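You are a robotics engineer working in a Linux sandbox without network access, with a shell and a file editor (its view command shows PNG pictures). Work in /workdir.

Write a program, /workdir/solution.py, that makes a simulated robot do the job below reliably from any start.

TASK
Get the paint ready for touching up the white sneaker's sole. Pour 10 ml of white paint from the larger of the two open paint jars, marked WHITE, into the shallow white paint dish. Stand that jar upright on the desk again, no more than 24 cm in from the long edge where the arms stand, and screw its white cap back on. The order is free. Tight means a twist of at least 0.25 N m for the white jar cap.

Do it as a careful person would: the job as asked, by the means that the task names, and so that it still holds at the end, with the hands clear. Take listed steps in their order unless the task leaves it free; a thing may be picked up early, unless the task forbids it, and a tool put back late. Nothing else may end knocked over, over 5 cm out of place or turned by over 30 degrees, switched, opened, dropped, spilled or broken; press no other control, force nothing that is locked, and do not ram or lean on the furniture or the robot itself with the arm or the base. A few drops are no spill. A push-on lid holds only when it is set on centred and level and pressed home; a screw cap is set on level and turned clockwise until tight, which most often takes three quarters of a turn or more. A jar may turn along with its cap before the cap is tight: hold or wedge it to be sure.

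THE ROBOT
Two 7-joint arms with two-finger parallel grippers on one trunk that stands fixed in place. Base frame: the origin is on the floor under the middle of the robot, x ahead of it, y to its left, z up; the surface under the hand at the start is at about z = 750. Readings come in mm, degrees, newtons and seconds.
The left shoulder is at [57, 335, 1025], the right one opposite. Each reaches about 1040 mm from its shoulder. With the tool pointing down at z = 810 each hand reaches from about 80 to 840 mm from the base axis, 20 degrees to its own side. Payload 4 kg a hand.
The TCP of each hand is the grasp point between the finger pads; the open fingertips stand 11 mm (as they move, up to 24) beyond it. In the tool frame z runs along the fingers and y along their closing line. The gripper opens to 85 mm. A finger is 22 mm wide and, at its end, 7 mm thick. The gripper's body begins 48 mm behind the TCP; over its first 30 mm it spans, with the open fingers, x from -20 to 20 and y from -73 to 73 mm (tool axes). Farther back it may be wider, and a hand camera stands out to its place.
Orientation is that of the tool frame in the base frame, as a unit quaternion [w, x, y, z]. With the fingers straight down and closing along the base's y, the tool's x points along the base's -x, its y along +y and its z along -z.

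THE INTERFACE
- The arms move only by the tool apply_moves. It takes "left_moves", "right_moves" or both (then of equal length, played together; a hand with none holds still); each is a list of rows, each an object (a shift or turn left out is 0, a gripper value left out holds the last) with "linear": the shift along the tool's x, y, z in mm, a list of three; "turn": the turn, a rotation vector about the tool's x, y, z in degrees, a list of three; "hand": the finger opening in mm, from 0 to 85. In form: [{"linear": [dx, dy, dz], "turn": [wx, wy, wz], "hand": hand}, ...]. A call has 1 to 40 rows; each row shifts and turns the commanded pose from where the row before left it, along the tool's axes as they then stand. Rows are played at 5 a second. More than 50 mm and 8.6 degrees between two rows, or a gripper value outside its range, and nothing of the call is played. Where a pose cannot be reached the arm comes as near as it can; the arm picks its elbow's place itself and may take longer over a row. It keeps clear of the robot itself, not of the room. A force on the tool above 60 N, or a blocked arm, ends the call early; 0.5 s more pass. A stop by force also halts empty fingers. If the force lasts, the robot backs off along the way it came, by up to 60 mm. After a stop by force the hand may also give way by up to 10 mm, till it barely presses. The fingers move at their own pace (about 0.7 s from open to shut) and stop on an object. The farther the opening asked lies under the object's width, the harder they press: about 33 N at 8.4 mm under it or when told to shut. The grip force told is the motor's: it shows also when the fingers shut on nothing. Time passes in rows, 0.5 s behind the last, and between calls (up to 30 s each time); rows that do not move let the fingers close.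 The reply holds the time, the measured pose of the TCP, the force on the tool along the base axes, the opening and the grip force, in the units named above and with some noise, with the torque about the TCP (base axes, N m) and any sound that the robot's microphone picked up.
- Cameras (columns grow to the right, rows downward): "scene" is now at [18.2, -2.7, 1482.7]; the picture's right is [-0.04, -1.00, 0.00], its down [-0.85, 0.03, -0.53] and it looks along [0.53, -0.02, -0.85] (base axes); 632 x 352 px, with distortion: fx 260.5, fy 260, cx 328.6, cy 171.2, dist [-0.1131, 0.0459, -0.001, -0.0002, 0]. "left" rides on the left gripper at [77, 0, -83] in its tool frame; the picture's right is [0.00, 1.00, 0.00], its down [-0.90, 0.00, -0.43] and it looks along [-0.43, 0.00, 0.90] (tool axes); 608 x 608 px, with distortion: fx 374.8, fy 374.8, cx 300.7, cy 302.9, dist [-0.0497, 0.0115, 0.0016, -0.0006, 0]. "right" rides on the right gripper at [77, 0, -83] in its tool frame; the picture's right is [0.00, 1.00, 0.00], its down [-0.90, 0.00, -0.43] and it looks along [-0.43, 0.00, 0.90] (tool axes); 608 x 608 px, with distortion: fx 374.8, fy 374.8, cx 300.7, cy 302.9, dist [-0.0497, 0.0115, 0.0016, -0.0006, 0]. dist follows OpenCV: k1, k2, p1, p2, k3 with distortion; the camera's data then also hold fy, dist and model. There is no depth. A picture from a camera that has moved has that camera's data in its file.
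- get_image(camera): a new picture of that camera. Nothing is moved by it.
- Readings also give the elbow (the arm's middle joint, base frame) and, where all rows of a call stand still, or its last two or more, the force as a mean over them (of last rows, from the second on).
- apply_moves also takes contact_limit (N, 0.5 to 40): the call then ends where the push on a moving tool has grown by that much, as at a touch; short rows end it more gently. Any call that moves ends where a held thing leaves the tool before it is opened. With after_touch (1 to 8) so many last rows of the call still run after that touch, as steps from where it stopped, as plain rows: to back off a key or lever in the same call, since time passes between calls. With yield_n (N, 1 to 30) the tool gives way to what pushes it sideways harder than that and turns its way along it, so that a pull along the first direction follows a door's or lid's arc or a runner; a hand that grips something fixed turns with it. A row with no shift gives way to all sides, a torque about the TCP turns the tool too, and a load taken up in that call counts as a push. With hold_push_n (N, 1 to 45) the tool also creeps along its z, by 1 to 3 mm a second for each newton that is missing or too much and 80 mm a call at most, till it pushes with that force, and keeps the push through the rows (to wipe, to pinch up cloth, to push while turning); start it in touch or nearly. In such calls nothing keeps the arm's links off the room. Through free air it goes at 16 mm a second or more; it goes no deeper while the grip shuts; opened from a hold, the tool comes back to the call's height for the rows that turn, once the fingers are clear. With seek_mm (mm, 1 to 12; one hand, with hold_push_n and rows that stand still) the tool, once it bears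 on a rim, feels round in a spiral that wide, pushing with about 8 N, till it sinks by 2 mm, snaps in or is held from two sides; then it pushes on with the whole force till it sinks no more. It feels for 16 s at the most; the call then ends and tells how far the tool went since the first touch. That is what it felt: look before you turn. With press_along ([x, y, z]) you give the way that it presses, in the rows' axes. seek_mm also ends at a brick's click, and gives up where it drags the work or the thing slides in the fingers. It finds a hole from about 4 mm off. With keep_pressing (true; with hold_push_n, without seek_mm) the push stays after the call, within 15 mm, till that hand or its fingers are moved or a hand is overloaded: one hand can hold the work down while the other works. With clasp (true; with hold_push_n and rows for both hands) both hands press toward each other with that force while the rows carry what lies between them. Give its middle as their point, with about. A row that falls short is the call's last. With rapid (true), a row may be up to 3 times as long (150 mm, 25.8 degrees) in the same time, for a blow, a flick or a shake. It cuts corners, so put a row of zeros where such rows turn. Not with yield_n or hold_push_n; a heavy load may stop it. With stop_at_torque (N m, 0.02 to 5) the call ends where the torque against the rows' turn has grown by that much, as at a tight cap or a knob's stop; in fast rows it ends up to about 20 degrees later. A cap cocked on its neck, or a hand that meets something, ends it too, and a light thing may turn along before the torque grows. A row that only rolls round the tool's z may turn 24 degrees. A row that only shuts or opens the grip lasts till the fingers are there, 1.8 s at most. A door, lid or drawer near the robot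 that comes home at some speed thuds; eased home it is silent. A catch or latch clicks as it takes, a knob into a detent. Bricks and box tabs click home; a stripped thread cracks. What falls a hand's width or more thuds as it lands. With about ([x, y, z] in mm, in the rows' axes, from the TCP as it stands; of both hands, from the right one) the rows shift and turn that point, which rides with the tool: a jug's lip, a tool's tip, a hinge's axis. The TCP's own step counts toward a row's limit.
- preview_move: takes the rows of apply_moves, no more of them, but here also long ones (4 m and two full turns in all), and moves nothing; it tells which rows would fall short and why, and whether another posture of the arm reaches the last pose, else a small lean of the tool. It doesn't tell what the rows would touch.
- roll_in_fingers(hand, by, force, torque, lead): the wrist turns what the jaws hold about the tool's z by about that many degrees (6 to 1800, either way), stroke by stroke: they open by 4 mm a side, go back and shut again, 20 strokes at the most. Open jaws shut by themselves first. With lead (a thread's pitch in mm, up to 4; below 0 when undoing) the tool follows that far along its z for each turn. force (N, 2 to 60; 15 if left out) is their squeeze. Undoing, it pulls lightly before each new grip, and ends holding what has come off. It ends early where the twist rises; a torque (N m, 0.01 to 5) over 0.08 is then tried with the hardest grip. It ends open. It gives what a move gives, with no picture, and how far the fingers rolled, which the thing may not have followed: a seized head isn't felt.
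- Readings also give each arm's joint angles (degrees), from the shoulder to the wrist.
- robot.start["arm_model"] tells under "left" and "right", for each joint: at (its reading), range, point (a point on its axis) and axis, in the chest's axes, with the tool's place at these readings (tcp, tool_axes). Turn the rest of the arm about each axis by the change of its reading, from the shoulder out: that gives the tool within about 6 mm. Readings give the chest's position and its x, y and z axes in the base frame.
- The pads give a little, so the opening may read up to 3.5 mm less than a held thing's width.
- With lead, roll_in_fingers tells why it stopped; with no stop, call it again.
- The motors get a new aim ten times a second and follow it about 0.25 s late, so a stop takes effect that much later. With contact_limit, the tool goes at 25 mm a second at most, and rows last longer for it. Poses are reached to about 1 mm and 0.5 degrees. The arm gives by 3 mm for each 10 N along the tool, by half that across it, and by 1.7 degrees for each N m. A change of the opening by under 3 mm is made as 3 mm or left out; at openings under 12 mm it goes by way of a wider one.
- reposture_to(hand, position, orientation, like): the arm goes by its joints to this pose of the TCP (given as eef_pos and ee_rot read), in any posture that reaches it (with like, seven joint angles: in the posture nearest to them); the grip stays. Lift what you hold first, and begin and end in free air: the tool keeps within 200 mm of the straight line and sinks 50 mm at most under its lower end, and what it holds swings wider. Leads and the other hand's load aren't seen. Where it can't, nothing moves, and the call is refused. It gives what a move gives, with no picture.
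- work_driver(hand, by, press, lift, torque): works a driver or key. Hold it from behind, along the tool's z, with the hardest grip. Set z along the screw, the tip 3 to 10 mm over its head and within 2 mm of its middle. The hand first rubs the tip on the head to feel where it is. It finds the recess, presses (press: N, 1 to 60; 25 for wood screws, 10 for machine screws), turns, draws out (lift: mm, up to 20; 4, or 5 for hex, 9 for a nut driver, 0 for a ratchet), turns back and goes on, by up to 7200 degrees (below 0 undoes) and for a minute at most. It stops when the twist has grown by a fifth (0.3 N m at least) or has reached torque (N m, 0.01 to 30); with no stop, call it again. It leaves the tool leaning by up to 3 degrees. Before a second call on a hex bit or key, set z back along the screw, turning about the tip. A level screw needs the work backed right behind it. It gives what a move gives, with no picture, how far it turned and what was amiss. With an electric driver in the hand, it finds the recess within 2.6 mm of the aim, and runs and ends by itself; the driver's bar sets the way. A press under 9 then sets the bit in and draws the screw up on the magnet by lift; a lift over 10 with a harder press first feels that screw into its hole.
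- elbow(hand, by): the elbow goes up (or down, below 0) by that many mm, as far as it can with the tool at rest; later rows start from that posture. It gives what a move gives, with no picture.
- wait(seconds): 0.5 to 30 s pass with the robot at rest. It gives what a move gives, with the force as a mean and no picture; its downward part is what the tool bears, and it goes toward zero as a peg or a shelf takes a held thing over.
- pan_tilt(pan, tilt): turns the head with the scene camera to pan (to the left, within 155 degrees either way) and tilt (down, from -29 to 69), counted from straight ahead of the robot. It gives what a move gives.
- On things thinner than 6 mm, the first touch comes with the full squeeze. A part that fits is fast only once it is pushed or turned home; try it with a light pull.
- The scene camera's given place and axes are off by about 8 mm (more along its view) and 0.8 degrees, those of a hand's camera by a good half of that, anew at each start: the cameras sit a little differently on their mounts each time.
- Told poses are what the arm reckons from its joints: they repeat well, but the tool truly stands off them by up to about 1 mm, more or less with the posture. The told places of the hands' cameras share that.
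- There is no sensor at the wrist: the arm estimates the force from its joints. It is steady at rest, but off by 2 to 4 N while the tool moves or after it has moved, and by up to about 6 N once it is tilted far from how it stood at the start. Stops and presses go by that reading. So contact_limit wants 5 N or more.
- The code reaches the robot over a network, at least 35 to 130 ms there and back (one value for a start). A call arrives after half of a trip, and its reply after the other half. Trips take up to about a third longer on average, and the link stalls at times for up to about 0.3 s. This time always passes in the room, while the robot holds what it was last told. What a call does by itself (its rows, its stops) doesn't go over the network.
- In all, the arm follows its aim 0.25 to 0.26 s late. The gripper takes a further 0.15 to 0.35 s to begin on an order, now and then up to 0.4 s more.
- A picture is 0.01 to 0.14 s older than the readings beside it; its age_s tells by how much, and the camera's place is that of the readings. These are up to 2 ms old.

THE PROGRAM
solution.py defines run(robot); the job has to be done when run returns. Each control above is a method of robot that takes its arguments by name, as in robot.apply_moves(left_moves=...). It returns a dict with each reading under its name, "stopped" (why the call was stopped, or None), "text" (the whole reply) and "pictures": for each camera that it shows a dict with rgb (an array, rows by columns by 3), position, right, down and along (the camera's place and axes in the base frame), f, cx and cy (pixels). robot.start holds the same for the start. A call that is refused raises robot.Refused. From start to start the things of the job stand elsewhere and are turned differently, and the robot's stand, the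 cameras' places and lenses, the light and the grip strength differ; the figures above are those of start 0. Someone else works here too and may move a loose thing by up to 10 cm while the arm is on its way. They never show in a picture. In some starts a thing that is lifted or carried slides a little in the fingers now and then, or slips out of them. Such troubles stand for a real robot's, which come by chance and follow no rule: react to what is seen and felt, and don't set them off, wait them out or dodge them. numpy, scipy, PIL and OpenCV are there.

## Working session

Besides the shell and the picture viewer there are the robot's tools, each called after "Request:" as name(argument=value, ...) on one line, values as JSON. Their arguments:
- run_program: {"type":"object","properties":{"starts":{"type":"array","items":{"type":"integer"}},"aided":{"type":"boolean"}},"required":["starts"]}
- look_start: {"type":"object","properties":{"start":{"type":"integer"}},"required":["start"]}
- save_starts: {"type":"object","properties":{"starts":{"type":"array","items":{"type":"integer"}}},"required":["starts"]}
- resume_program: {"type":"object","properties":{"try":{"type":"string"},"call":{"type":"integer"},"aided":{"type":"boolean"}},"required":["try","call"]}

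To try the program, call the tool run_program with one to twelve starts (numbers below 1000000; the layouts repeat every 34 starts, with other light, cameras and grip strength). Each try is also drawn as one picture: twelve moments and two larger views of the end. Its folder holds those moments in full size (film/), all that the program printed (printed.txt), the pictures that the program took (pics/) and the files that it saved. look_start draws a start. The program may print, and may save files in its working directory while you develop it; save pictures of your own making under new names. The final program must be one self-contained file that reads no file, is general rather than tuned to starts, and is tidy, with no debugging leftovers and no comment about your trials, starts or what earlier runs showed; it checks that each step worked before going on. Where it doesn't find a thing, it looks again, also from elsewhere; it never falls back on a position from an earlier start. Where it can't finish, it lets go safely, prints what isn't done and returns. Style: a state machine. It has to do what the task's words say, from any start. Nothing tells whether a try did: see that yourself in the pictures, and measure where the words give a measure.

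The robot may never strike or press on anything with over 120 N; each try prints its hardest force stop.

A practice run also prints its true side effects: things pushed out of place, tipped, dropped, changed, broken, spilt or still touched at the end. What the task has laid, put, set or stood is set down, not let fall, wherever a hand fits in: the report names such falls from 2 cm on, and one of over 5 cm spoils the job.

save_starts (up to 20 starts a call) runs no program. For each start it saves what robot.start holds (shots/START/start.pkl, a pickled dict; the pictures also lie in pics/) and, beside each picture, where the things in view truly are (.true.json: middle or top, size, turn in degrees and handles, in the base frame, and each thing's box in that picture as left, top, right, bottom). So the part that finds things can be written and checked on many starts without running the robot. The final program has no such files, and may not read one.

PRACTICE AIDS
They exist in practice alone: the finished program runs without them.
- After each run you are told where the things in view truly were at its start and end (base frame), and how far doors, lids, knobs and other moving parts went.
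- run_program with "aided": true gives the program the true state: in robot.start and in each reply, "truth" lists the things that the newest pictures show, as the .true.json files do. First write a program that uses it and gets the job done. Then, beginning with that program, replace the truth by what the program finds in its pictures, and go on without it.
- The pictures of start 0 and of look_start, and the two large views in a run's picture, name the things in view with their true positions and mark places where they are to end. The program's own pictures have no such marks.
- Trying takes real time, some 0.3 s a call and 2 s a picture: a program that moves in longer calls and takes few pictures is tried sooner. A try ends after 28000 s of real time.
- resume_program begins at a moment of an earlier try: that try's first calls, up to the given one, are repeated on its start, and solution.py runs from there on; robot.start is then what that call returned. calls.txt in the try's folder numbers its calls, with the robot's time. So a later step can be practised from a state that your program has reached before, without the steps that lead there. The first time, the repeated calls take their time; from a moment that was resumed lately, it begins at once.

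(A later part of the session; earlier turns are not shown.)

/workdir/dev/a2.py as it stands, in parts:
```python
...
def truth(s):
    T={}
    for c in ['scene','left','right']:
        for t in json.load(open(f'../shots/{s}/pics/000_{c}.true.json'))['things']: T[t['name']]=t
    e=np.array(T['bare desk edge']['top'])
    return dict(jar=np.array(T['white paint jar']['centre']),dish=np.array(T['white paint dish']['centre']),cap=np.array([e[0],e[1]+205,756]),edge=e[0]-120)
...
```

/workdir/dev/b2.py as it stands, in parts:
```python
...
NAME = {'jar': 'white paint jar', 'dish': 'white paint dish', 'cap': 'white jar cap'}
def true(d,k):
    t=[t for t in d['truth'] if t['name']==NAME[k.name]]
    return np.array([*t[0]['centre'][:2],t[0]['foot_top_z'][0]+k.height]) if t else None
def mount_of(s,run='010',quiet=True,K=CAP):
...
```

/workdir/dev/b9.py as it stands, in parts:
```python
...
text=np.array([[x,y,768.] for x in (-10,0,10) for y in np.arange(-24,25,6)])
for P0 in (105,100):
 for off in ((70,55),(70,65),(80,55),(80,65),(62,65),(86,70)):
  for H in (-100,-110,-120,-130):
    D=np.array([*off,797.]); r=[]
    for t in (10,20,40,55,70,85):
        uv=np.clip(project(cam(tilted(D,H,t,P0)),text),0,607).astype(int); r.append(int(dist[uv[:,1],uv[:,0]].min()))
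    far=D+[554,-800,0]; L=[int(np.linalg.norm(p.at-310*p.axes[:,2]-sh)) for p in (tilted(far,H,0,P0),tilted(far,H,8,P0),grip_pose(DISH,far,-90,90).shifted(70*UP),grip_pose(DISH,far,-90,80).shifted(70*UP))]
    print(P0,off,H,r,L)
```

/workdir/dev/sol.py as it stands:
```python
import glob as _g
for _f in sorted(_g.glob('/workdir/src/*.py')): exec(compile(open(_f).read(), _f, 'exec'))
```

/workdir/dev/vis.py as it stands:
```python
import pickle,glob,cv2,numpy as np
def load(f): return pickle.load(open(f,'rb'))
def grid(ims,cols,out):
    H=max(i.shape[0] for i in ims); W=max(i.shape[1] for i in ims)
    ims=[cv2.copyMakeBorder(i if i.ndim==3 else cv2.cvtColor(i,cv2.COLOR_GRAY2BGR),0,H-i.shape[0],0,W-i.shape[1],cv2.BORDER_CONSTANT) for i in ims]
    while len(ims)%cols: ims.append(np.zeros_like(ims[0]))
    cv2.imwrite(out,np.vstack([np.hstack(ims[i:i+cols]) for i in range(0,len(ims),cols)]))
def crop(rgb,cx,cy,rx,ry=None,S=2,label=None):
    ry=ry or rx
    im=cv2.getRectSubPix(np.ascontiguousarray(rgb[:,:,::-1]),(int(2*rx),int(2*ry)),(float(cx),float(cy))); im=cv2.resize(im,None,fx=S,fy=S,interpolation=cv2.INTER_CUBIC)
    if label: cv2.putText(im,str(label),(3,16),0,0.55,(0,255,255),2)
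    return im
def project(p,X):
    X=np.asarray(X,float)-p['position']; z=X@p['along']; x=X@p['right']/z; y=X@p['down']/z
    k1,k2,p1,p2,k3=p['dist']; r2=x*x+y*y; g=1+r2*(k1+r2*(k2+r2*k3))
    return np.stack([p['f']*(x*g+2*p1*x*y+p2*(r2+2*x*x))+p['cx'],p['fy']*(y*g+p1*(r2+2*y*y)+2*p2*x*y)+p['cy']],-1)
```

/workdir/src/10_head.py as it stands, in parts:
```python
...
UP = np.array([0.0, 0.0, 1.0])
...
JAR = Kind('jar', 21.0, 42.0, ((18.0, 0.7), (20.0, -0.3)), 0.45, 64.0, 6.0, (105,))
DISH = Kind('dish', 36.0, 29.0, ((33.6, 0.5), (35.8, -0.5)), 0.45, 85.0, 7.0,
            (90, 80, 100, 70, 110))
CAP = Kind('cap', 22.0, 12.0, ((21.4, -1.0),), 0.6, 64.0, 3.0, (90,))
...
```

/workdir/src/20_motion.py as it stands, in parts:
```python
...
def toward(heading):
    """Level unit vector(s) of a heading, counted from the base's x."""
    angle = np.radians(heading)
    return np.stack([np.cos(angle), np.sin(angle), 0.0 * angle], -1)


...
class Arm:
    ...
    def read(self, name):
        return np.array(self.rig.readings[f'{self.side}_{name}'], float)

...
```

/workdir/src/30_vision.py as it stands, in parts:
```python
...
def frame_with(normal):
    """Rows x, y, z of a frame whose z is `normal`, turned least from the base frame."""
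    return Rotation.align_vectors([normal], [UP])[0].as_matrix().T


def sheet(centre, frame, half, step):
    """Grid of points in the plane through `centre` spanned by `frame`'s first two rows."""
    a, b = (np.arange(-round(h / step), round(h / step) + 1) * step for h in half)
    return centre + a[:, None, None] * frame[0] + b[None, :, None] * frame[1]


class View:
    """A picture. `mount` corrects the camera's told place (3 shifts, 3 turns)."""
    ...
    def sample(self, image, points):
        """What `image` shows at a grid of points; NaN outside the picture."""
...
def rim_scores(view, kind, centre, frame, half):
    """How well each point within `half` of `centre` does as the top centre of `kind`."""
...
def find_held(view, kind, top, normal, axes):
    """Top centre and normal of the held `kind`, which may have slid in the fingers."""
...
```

View /workdir/v/m.png

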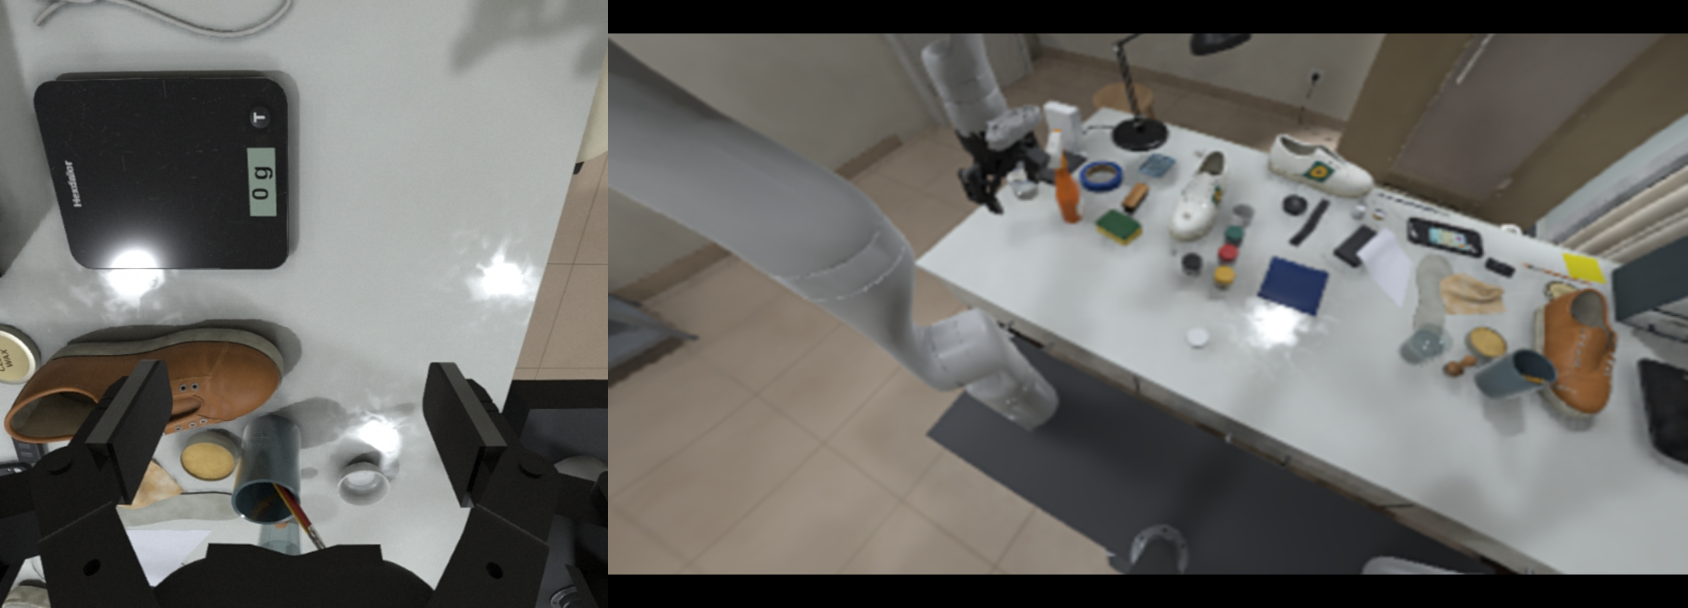

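```bash
cd /workdir/dev && sed -i 's/for off in .*:/for off in ((40,52),(60,52),(75,52),(82,52),(90,52)):/; s/for H in (-100,-110,-120,-130)/for H in (-75,-85,-95,-102,-110)/; s/for P0 in (105,100)/for P0 in (105,)/; s/tilted(far,H,0,P0),tilted(far,H,8,P0)/tilted(far,H,15,P0),tilted(far,H,20,P0)/; s/(10,20,40,55,70,85)/(20,40,55,65,75,85)/' b9.py && python b9.py
```

```text
105 (40, 52) -75 [17, 0, 0, 0, 0, 0] [700, 678, 690, 658]
105 (40, 52) -85 [21, 0, 0, 0, 0, 0] [698, 679, 690, 658]
105 (40, 52) -95 [19, 0, 0, 0, 0, 0] [695, 680, 690, 658]
105 (40, 52) -102 [17, 0, 0, 0, 0, 0] [693, 681, 690, 658]
105 (40, 52) -110 [21, 0, 0, 0, 0, 0] [691, 683, 690, 658]
105 (60, 52) -75 [38, 22, 4, 0, 0, 0] [715, 694, 706, 675]
105 (60, 52) -85 [41, 21, 14, 4, 0, 0] [713, 695, 706, 675]
105 (60, 52) -95 [50, 17, 7, 3, 0, 0] [711, 696, 706, 675]
105 (60, 52) -102 [57, 17, 2, 0, 0, 0] [709, 697, 706, 675]
105 (60, 52) -110 [54, 26, 0, 0, 0, 0] [706, 698, 706, 675]
105 (75, 52) -75 [64, 33, 5, 0, 0, 0] [727, 706, 718, 687]
105 (75, 52) -85 [68, 51, 26, 9, 0, 0] [725, 707, 718, 687]
105 (75, 52) -95 [74, 48, 38, 29, 11, 0] [722, 708, 718, 687]
105 (75, 52) -102 [80, 44, 32, 24, 17, 8] [720, 709, 718, 687]
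105 (75, 52) -110 [87, 45, 23, 14, 4, 0] [718, 710, 718, 687]
105 (82, 52) -75 [61, 34, 6, 0, 0, 0] [733, 711, 723, 693]
105 (82, 52) -85 [75, 58, 30, 13, 0, 0] [730, 713, 723, 693]
105 (82, 52) -95 [87, 62, 51, 32, 16, 3] [728, 714, 723, 693]
105 (82, 52) -102 [91, 58, 46, 38, 28, 13] [726, 715, 723, 693]
105 (82, 52) -110 [99, 58, 37, 27, 16, 5] [724, 716, 723, 693]
105 (90, 52) -75 [45, 36, 9, 0, 0, 0] [739, 718, 729, 699]
105 (90, 52) -85 [57, 62, 34, 18, 4, 0] [737, 719, 729, 699]
105 (90, 52) -95 [79, 78, 57, 39, 24, 10] [734, 720, 729, 699]
105 (90, 52) -102 [98, 74, 61, 52, 36, 21] [732, 721, 729, 699]
105 (90, 52) -110 [110, 73, 52, 40, 29, 17] [730, 723, 729, 699]
```

```bash
cd /workdir/dev && cat > b11.py <<'EOF'
from b2 import *
A=pickle.load(open('aligned.pkl','rb'))
L=[0]+[18]*16+[21,22,23,24,26,27,28,29,32,33,33,34,36,37,38,38,38,38,38]
L+=[0]+[18]*16+[20,21,22,23,26,27,28,28,31,32,33,33,35,54,54,37,37,37,37]
L+=[0]+[18]*22+[19,19,22,23,23,23,25,27,27,28,18,28,18]
L+=[0,18,31,52,36,28,35,35,22]+[18]*11+[19,20,22,22,23,26,27,19,28,31,32,22,34,22,31,33]
assert len(L)==len(A),(len(L),len(A))
pickle.dump(dict(zip(A,L)),open('labels.pkl','wb'))
G={c:[] for c in '0123456789g'}
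for (k,(im,t,b,x,y)),l in zip(A.items(),L):
    if k[2] in('scale','pour00','back00'): continue
    bg=cv2.GaussianBlur(cv2.morphologyEx(im,cv2.MORPH_CLOSE,np.ones((21,21))),(0,0),4); ink=1-im/bg; ink/=np.percentile(ink[10:80,48:180],93)
    G['g'].append(ink[8:96,120:176]); G[str(l%10)].append(ink[8:96,50:98])
T={c:np.mean(v,0) for c,v in G.items()}; print({c:len(v) for c,v in G.items()})
cv2.imwrite('../v/m.png',cv2.resize(np.hstack([cv2.copyMakeBorder(np.clip(255-255*t,0,255),1,1,1,1,0) for t in T.values()]),None,fx=2.5,fy=2.5))
# tens offset
k=[k for k,l in zip(A,L) if l==22 and k[2]=='pour46'][0]; im=A[k][0]; r=cv2.matchTemplate(im[:,:60],im[12:76,54:94],cv2.TM_CCOEFF_NORMED); print(cv2.minMaxLoc(r))
for c,t in T.items():
    ys,xs=np.where(t>0.5); print(c,xs.min(),xs.max(),ys.min(),ys.max(),end=' | ')
print(np.mean([a[3] for k,a in A.items() if k[2]!='scale']),np.mean([a[3] for k,a in A.items() if k[2]=='scale']),np.mean([a[4] for a in A.values()]))
pickle.dump(T,open('glyphs.pkl','wb'))
EOF
python b11.py
```

```text
{'0': 2, '1': 4, '2': 12, '3': 10, '4': 5, '5': 4, '6': 5, '7': 8, '8': 73, '9': 5, 'g': 128}
(-0.3620637357234955, 0.9871006011962891, (18, 21), (6, 12))
0 0 39 6 66 | 1 0 40 6 65 | 2 0 39 6 65 | 3 0 39 6 66 | 4 0 42 6 65 | 5 0 40 7 66 | 6 0 39 6 66 | 7 0 39 6 65 | 8 0 40 6 66 | 9 0 39 6 66 | g 1 44 20 84 | 226.78571428571428 204.0 55.19444444444444[ WARN:0@0.351] global loadsave.cpp:1063 imwrite_ Unsupported depth image for selected encoder is fallbacked to CV_8U.
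```

View /workdir/v/m.png

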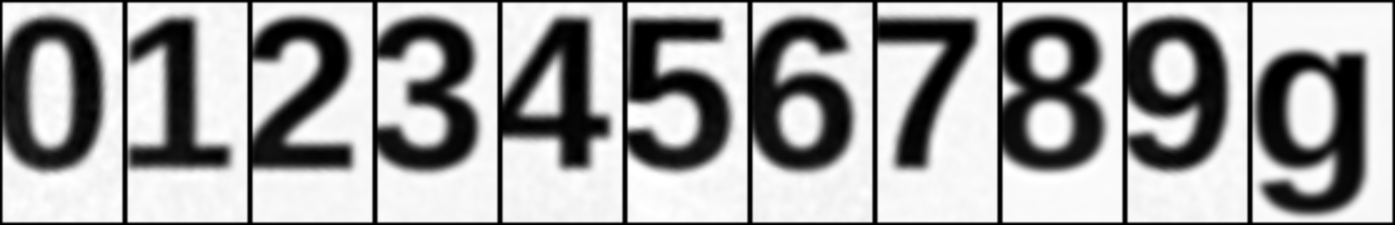

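```bash
cd /workdir/dev && sed -i "s/ink\[8:96,120:176\]/ink[10:94,118:166]/; s/ink\[8:96,50:98\]/ink[10:94,46:94]/" b11.py && python b11.py >/dev/null 2>&1; python - <<'EOF'
import pickle,cv2,numpy as np
T=pickle.load(open('glyphs.pkl','rb'))
B={c:cv2.resize(t/np.percentile(t,97),(12,21),interpolation=cv2.INTER_AREA)>0.5 for c,t in T.items()}
def block(cs,rows): return '\n'.join(' '.join(''.join('#' if x else '.' for x in B[c][r]) for c in cs) for r in range(*rows))
art=block('01234',(1,16))+'\n\n'+block('56789g',(1,21))
src='''

# ---------------------------------------------------------------- reading the scale

# The display's type, one mark to the millimetre: the ten digits and "g".
TYPE = """
%s
"""


def glyphs():
    """The pictures of TYPE, dark on light, at two pixels to the millimetre."""
    pictures = []
    for block in TYPE.strip().split('\\n\\n'):
        for lines in zip(*map(str.split, block.splitlines())):
            light = np.ones((21, 12), np.float32)
            light[1:1 + len(lines)] = [[mark == '.' for mark in line] for line in lines]
            pictures.append(cv2.GaussianBlur(light.repeat(2, 0).repeat(2, 1), (0, 0), 1.0))
    return pictures


GLYPHS = glyphs()


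class Display(NamedTuple):
    """The scale's display: its middle, the heading of its type's top, and what it shows."""
    at: np.ndarray
    heading: float
    grams: int


def read_display(view, near, half, headings):
    """The Display within `half` of `near`, or None if none can be read."""
    grey, best = view.rgb.mean(2), (1.4, None)
    for heading in headings:
        frame = -np.array([toward(heading), toward(heading + 90.0)])
        points = sheet(near, frame, np.add(half, (11, 21)), 0.5)
        patch = cv2.GaussianBlur(np.nan_to_num(view.sample(grey, points)), (0, 0), 0.7)
        *digits, unit = (cv2.matchTemplate(patch, glyph, cv2.TM_CCOEFF_NORMED) for glyph in GLYPHS)
        digits = ndimage.maximum_filter(digits, (1, 3, 3))
        total = unit[:, 60:] + digits.max(0)[:, 24:-36]
        row, column = np.unravel_index(total.argmax(), total.shape)
        if total[row, column] <= best[0]:
            continue
        tens, ones = digits[:, row, column], digits[:, row, column + 24]
        contrast = [patch[row + 4:row + 32, c + 2:c + 22].std() for c in (column, column + 24)]
        middle = points[row + 21, column + 42]
        if contrast[0] < 0.3 * contrast[1]:
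            best = total[row, column], Display(middle + 6.0 * frame[1], heading, ones.argmax())
        elif min(tens.max(), ones.max()) > 0.7:
            best = total[row, column], Display(middle, heading, 10 * tens.argmax() + ones.argmax())
    return best[1]
''' % art
open('../src/35_display.py','w').write(src); print(art)
EOF
sed -i 's/^TRAVEL = .*/&\nSCALE = DESK + 18.0     # height of the scale'"'"'s platform/' ../src/10_head.py
cat > b12.py <<'EOF'
from b2 import *
M=pickle.load(open('mounts.pkl','rb')); L=pickle.load(open('labels.pkl','rb')); bad=0; P=[]
from a2 import truth
for (s,n,tag),l in L.items():
    d=load(glob.glob(f'../runs/010_start{s}/p{n}*')[0]); v=View(d['pic'],M[s]); T=truth(s); c=np.array([T['edge']+294,T['cap'][1]-205-675,768.])
    t0=time.time()
    if tag=='scale': r=read_display(v,np.array([T['edge']+300,-720,768.]),(120,170),range(-30,31,3)); print(s,np.round(r.at-c,1),r.heading,r.grams,time.time()-t0)
    else: r=read_display(v,c,(10,14),(0,))
    if r is None or r.grams!=l: bad+=1; print(s,n,tag,l,r and r.grams)
    elif tag!='scale': P.append(r.at-c)
print(bad,np.mean(P,0),np.std(P,0),time.time()-t0)
EOF
python b12.py
```

```text
...#####.... ....####.... ...#####.... ...#####.... ......####..
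..#######... ...#####.... ..########.. ..########.. .....#####..
..###..###.. .#######.... .####..###.. .####..###.. .....#####..
.###....###. .##..###.... .###....###. .###...####. ....######..
.###....###. .....###.... ........###. ........###. ...###.###..
.###....###. .....###.... .......####. .......###.. ...##..###..
.###....###. .....###.... .......###.. ....#####... ..###..###..
.###....###. .....###.... .....####... ....#####... .###...###..
.###....###. .....###.... ....####.... ....######.. .##....###..
.###....###. .....###.... ...####..... .......####. ###....###..
.###....###. .....###.... ..####...... ........###. ############
.###....###. .....###.... .####....... ###.....###. ############
..###..###.. .....###.... .####....... .###...####. .......###..
..########.. .##########. .##########. .#########.. .......###..
...######... .##########. .##########. ..#######... .......###..

.#########.. ....#####... .##########. ...######... ...#####.... ............
.#########.. ..########.. .##########. ..########.. ..#######... ............
.###........ ..###..###.. .####.#####. .###...####. .####.####.. ............
.###........ .###....#... .......###.. .###....###. .###...####. ....##......
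.###........ .###........ .......###.. .###....###. .###....###. ..##########
.###.###.... .###........ ......###... .###...###.. .###....###. ..####.#####
.#########.. .#########.. ......##.... ..#######... .###....###. .###....####
.##########. .#########.. .....###.... ..#######... .####..####. .###.....###
..#.....###. .###...####. ....###..... .####..###.. ..#########. .###.....###
........###. .###....###. ....###..... .###....###. ...####.###. .###.....###
........###. .###....###. ....###..... ###.....###. ........###. .###.....###
.##.....###. .###....###. ...###...... ####....###. ........##.. .###....####
.###...####. .####..####. ...###...... .###....###. .###...###.. .####...####
.#########.. ..########.. ...###...... .#########.. .########... ..##########
...######... ...######... ...###...... ..#######... ..######.... ...####..###
............ ............ ............ ............ ............ .........###
............ ............ ............ ............ ............ ...#....###.
............ ............ ............ ............ ............ ..###..####.
............ ............ ............ ............ ............ ..########..
............ ............ ............ ............ ............ .....###....
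0 [-1.  -0.5  0. ] 0 0 2.4538962841033936
0 018 pour00 18 None
0 050 back00 38 None
0 051 back00 38 None
8 [-0.5  1.   0. ] 0 0 2.4044582843780518
8 046 pour64 33 83
8 047 pour64 35 85
32 [1. 1. 0.] 0 0 2.335665464401245
32 050 back00 28 None
32 051 back00 18 None
33 [0.5 0.5 0. ] 0 0 2.317769765853882
7 [-0.32330827  0.80075188  0.        ] [0.67499788 0.94975234 0.        ] 0.01419520378112793
```

```bash
cd /workdir/dev && cat > b13.py <<'EOF'
from b2 import *
M={s:mount_of(s)[0] for s in (0,8,12,24,32,33)}; pickle.dump(M,open('mounts.pkl','wb'))
def tool(d):
    l=d['last']; return np.array(l['right_eef_pos']),Rotation.from_quat(np.roll(l['right_ee_rot'],-1)).as_matrix()
for s,m in M.items():
    for f in sorted(glob.glob(f'../runs/010_start{s}/p*right*.pkl')):
        tag=f.split('_')[-1][:-4]; d=load(f); at,A=tool(d)
        if tag.startswith('grip'):
            k={'jar':JAR,'dish':DISH,'cap':CAP}[tag[4:]]; t=true(d,k); top,up=A.T@(t-at),A.T@UP
        if tag in ('gripjar','heldjar','pour00','pour20','back20','back00','gripdish','helddish','overscale'):
            if tag=='helddish' and k is not DISH: continue
            t0=time.time(); v=View(d['pic'],m); r=find_held(v,k,at+A@top,A@up,A)
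            t=[t for t in d['truth'] if t['name']==NAME[k.name]]
            if r is None or not t: print(s,tag,'NONE' if r is None else 'no truth',t and (t[0]['centre'],t[0]['tilt'])); continue
            t=t[0]; c=r[0]-r[1]*k.height/2; n=A.T@r[1]
            sc=rim_scores(v,k,r[0],frame_with(r[1]),(1,1))[0].max()
            print(s,tag,round(sc,2),'slide',np.round(A.T@(r[0]-at)-top,1),round(np.degrees(np.arctan2(n[0],-n[2])-np.arctan2(up[0],-up[2])),1),'err',np.round(A.T@(c-t['centre']),1),'tilt',round(np.degrees(np.arccos(r[1][2])),1),t['tilt'],round(time.time()-t0,2))
EOF
python b13.py 2>&1 | grep -v Warn
```

```text
0 gripdish 0.35 slide [ 1.   0.5 -2.3] 1.2 err [ 0.7  0.5 -2.8] tilt 1.2 0 0.83
0 helddish 0.31 slide [ 1.4  0.2 -2.9] 0.8 err [ 1.2  0.8 -2.3] tilt 0.7 0 0.86
0 overscale 0.45 slide [ 0.2 -0.3  6.3] -10.2 err [ 3.  -0.1  4.7] tilt 10.5 0 0.88
0 gripjar 0.68 slide [-1.4  0.4  0.7] 0.1 err [-1.4  0.4  0.7] tilt 0.1 0 0.52
0 heldjar 0.69 slide [-1.5  0.4  1.1] 0.0 err [-1.9  0.   0.5] tilt 0.6 1 0.52
0 pour00 0.7 slide [-1.3 -0.9  1.2] -0.0 err [-1.6 -0.7  0.9] tilt 0.5 0 0.51
0 pour20 0.39 slide [-4.  -1.1  2.8] -0.8 err [-4.1 -1.3  3.1] tilt 20.9 20 0.48
0 back20 0.41 slide [ 0.5 -0.4  0.2] 0.5 err [ 0.7 -0.6  0.5] tilt 19.8 20 0.5
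0 back20 0.48 slide [-1.7 -0.9  2. ] 1.6 err [-2.1 -1.1  2.6] tilt 18.8 21 0.48
0 back00 0.69 slide [-2.2 -0.7  2.1] 0.1 err [-1.9 -1.   1.1] tilt 0.2 0 0.49
0 back00 0.67 slide [-2.1 -0.7  1.8] 0.0 err [-1.7 -1.1  1.1] tilt 0.2 0 0.49
0 heldjar 0.5 slide [-2.4 -1.3  2.5] 2.9 err [-3.4 -1.2  2.3] tilt 2.9 1 0.5
8 gripdish 0.43 slide [-6.5 -0.4  3.6] -2.6 err [-6.1 -0.4  2.9] tilt 2.6 0 0.79
8 helddish 0.44 slide [-6.1 -0.1  2.9] -3.1 err [-5.4 -0.7  2.6] tilt 2.8 1 0.79
8 overscale 0.38 slide [ 2.2 -1.4 -0.1] -3.3 err [ 2.2 -1.7  0.4] tilt 3.4 0 0.8
8 gripjar 0.62 slide [-1.  -0.5 -0.1] 1.1 err [-1.4 -0.5 -0. ] tilt 1.1 1 0.49
8 heldjar 0.62 slide [-0.4 -0.5 -0.5] 1.0 err [-0.7 -0.3 -0.2] tilt 0.9 1 0.5
8 pour00 0.59 slide [-2.8 -0.2  0.3] -0.6 err [-2.4  0.6  0. ] tilt 0.6 0 0.51
8 pour20 0.25 slide [ 0.4  0.5 -2.3] 1.1 err [-0.1  1.5 -1.3] tilt 18.8 20 0.48
8 back20 0.45 slide [-7.5  0.   3.4] -3.1 err [-6.8  1.4  2.8] tilt 23.2 20 0.48
8 back20 0.36 slide [-4.4  0.   1.6] -1.1 err [-4.4  1.4  1.5] tilt 21.4 20 0.5
8 back00 0.54 slide [-2.9 -0.7  1.1] 1.4 err [-3.8  0.7  1.1] tilt 1.5 0 0.48
8 back00 0.56 slide [-2.8 -0.4  1.1] 1.5 err [-3.1  0.5  1.1] tilt 1.6 0 0.49
8 heldjar 0.29 slide [ 4.9 -1.6 -5.4] 0.1 err [ 5.  -0.8 -5.3] tilt 0.1 1 0.48
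12 gripdish 0.29 slide [-0.1  0.  -1. ] 0.8 err [-0.1  0.  -0.5] tilt 0.8 0 0.85
12 helddish NONE ([490.0, -207.0, 776.0], 0)
24 gripdish 0.52 slide [ 0.1  0.6 -0.8] 0.5 err [-0.1  0.6 -1.3] tilt 0.5 0 0.77
24 helddish 0.54 slide [ 0.4  0.8 -0.7] 0.2 err [ 0.1  1.  -1.2] tilt 0.8 1 0.83
24 overscale 0.35 slide [ 0.7  1.3 -1.3] -0.8 err [ 0.8  1.3 -1.5] tilt 0.8 1 0.95
32 gripdish 0.49 slide [-6.6  0.2  2.5] -2.8 err [-6.   0.2  1.9] tilt 2.8 0 0.93
32 helddish 0.5 slide [-6.3  0.2  2.5] -2.9 err [-5.8  0.3  2.1] tilt 2.9 0 0.9
32 overscale 0.44 slide [-4.4 -1.   1.2] 0.2 err [-3.4 -0.1  1.4] tilt 0.5 0 0.88
32 gripjar 0.54 slide [-3.4  0.1 -0. ] 1.3 err [-3.8  0.1  0.1] tilt 1.3 1 0.53
32 heldjar 0.54 slide [-3.6  0.1 -0.3] 1.1 err [-3.   0.2  0.1] tilt 1.6 1 0.52
32 pour00 0.68 slide [-3.4 -1.4  0.8] 0.1 err [-3.2 -0.2  0.8] tilt 0.3 1 0.52
32 pour20 0.42 slide [-4.2 -1.7  0. ] -1.4 err [-3.  -0.3  0.5] tilt 21.1 20 0.52
32 back20 0.35 slide [-1.1 -0.7 -1.1] 0.8 err [-1.2  0.5 -1.5] tilt 18.8 20 0.53
32 back20 0.32 slide [-3.8 -1.1 -0.2] -2.0 err [-2.5  0.3 -0.6] tilt 21.7 20 0.52
32 back00 0.66 slide [-3.8 -1.6  1.4] 0.4 err [-3.4 -0.4  0.9] tilt 0.7 1 0.52
32 back00 0.66 slide [-4.2 -1.7  1.1] 0.5 err [-3.6 -0.5  0.8] tilt 0.8 1 0.53
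32 heldjar 0.38 slide [ 1.2  0.4 -3.4] 0.2 err [ 0.6  0.9 -3.3] tilt 0.8 1 0.55
33 gripdish 0.53 slide [0.4 0.9 1.8] 1.0 err [0.  0.9 1.4] tilt 1.0 0 0.86
33 helddish 0.51 slide [0.7 1.1 1.9] 1.3 err [-0.2  1.4  1.7] tilt 1.3 0 0.86
33 overscale 0.48 slide [15.4  0.5  9.6] -0.0 err [-0.2  0.8  0.4] tilt 0.6 1 0.81
33 gripjar 0.69 slide [-1.9  0.1  2.3] 0.6 err [-2.1  0.1  2.3] tilt 0.6 0 0.53
33 heldjar 0.68 slide [-1.9 -0.1  2.5] 0.6 err [-1.8 -0.2  2.8] tilt 1.2 0 0.53
33 pour00 0.72 slide [-0.7 -0.5 13.6] 1.7 err [-2.5 -0.1  2. ] tilt 2.2 2 0.52
33 pour20 0.56 slide [-13.5  -0.4  22.7] -6.5 err [-12.4  -0.4  10. ] tilt 26.1 18 0.54
33 back20 0.52 slide [-0.8 -0.6 15.6] 3.2 err [-3.3 -1.   4.1] tilt 16.4 18 0.53
33 back20 0.5 slide [-1.  -0.8 15.5] 3.2 err [-2.9 -0.7  3.3] tilt 16.5 18 0.51
33 back00 0.71 slide [-0.4 -0.6 14.6] 2.4 err [-2.4 -0.   2.6] tilt 2.7 2 0.51
33 back00 0.71 slide [-0.3 -0.7 14.6] 2.4 err [-2.3 -0.1  2.7] tilt 2.6 2 0.51
33 heldjar 0.37 slide [-1.  -0.1 16. ] 2.9 err [-5.1 -0.4  3.8] tilt 3.9 0 0.55
```

```bash
cd /workdir/dev && cat > b14.py <<'EOF'
from b2 import *
ims=[]
for s in (0,8,32,33):
    for tag,i in (('gripjar',0),('heldjar',0),('pour00',0),('pour20',0),('heldjar',1),('helddish',0),('overscale',0)):
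        d=load(sorted(glob.glob(f'../runs/010_start{s}/p*_{tag}.pkl'))[i]); R=(150 if 'dish' in tag or 'scale' in tag else 110)
        ims.append(crop(d['pic']['rgb'],302,420,R,R*1.1,S=110/R,label=f'{s} {tag}'))
grid(ims,7,'../v/m.png')
EOF
python b14.py
```

```text
(no output)
```

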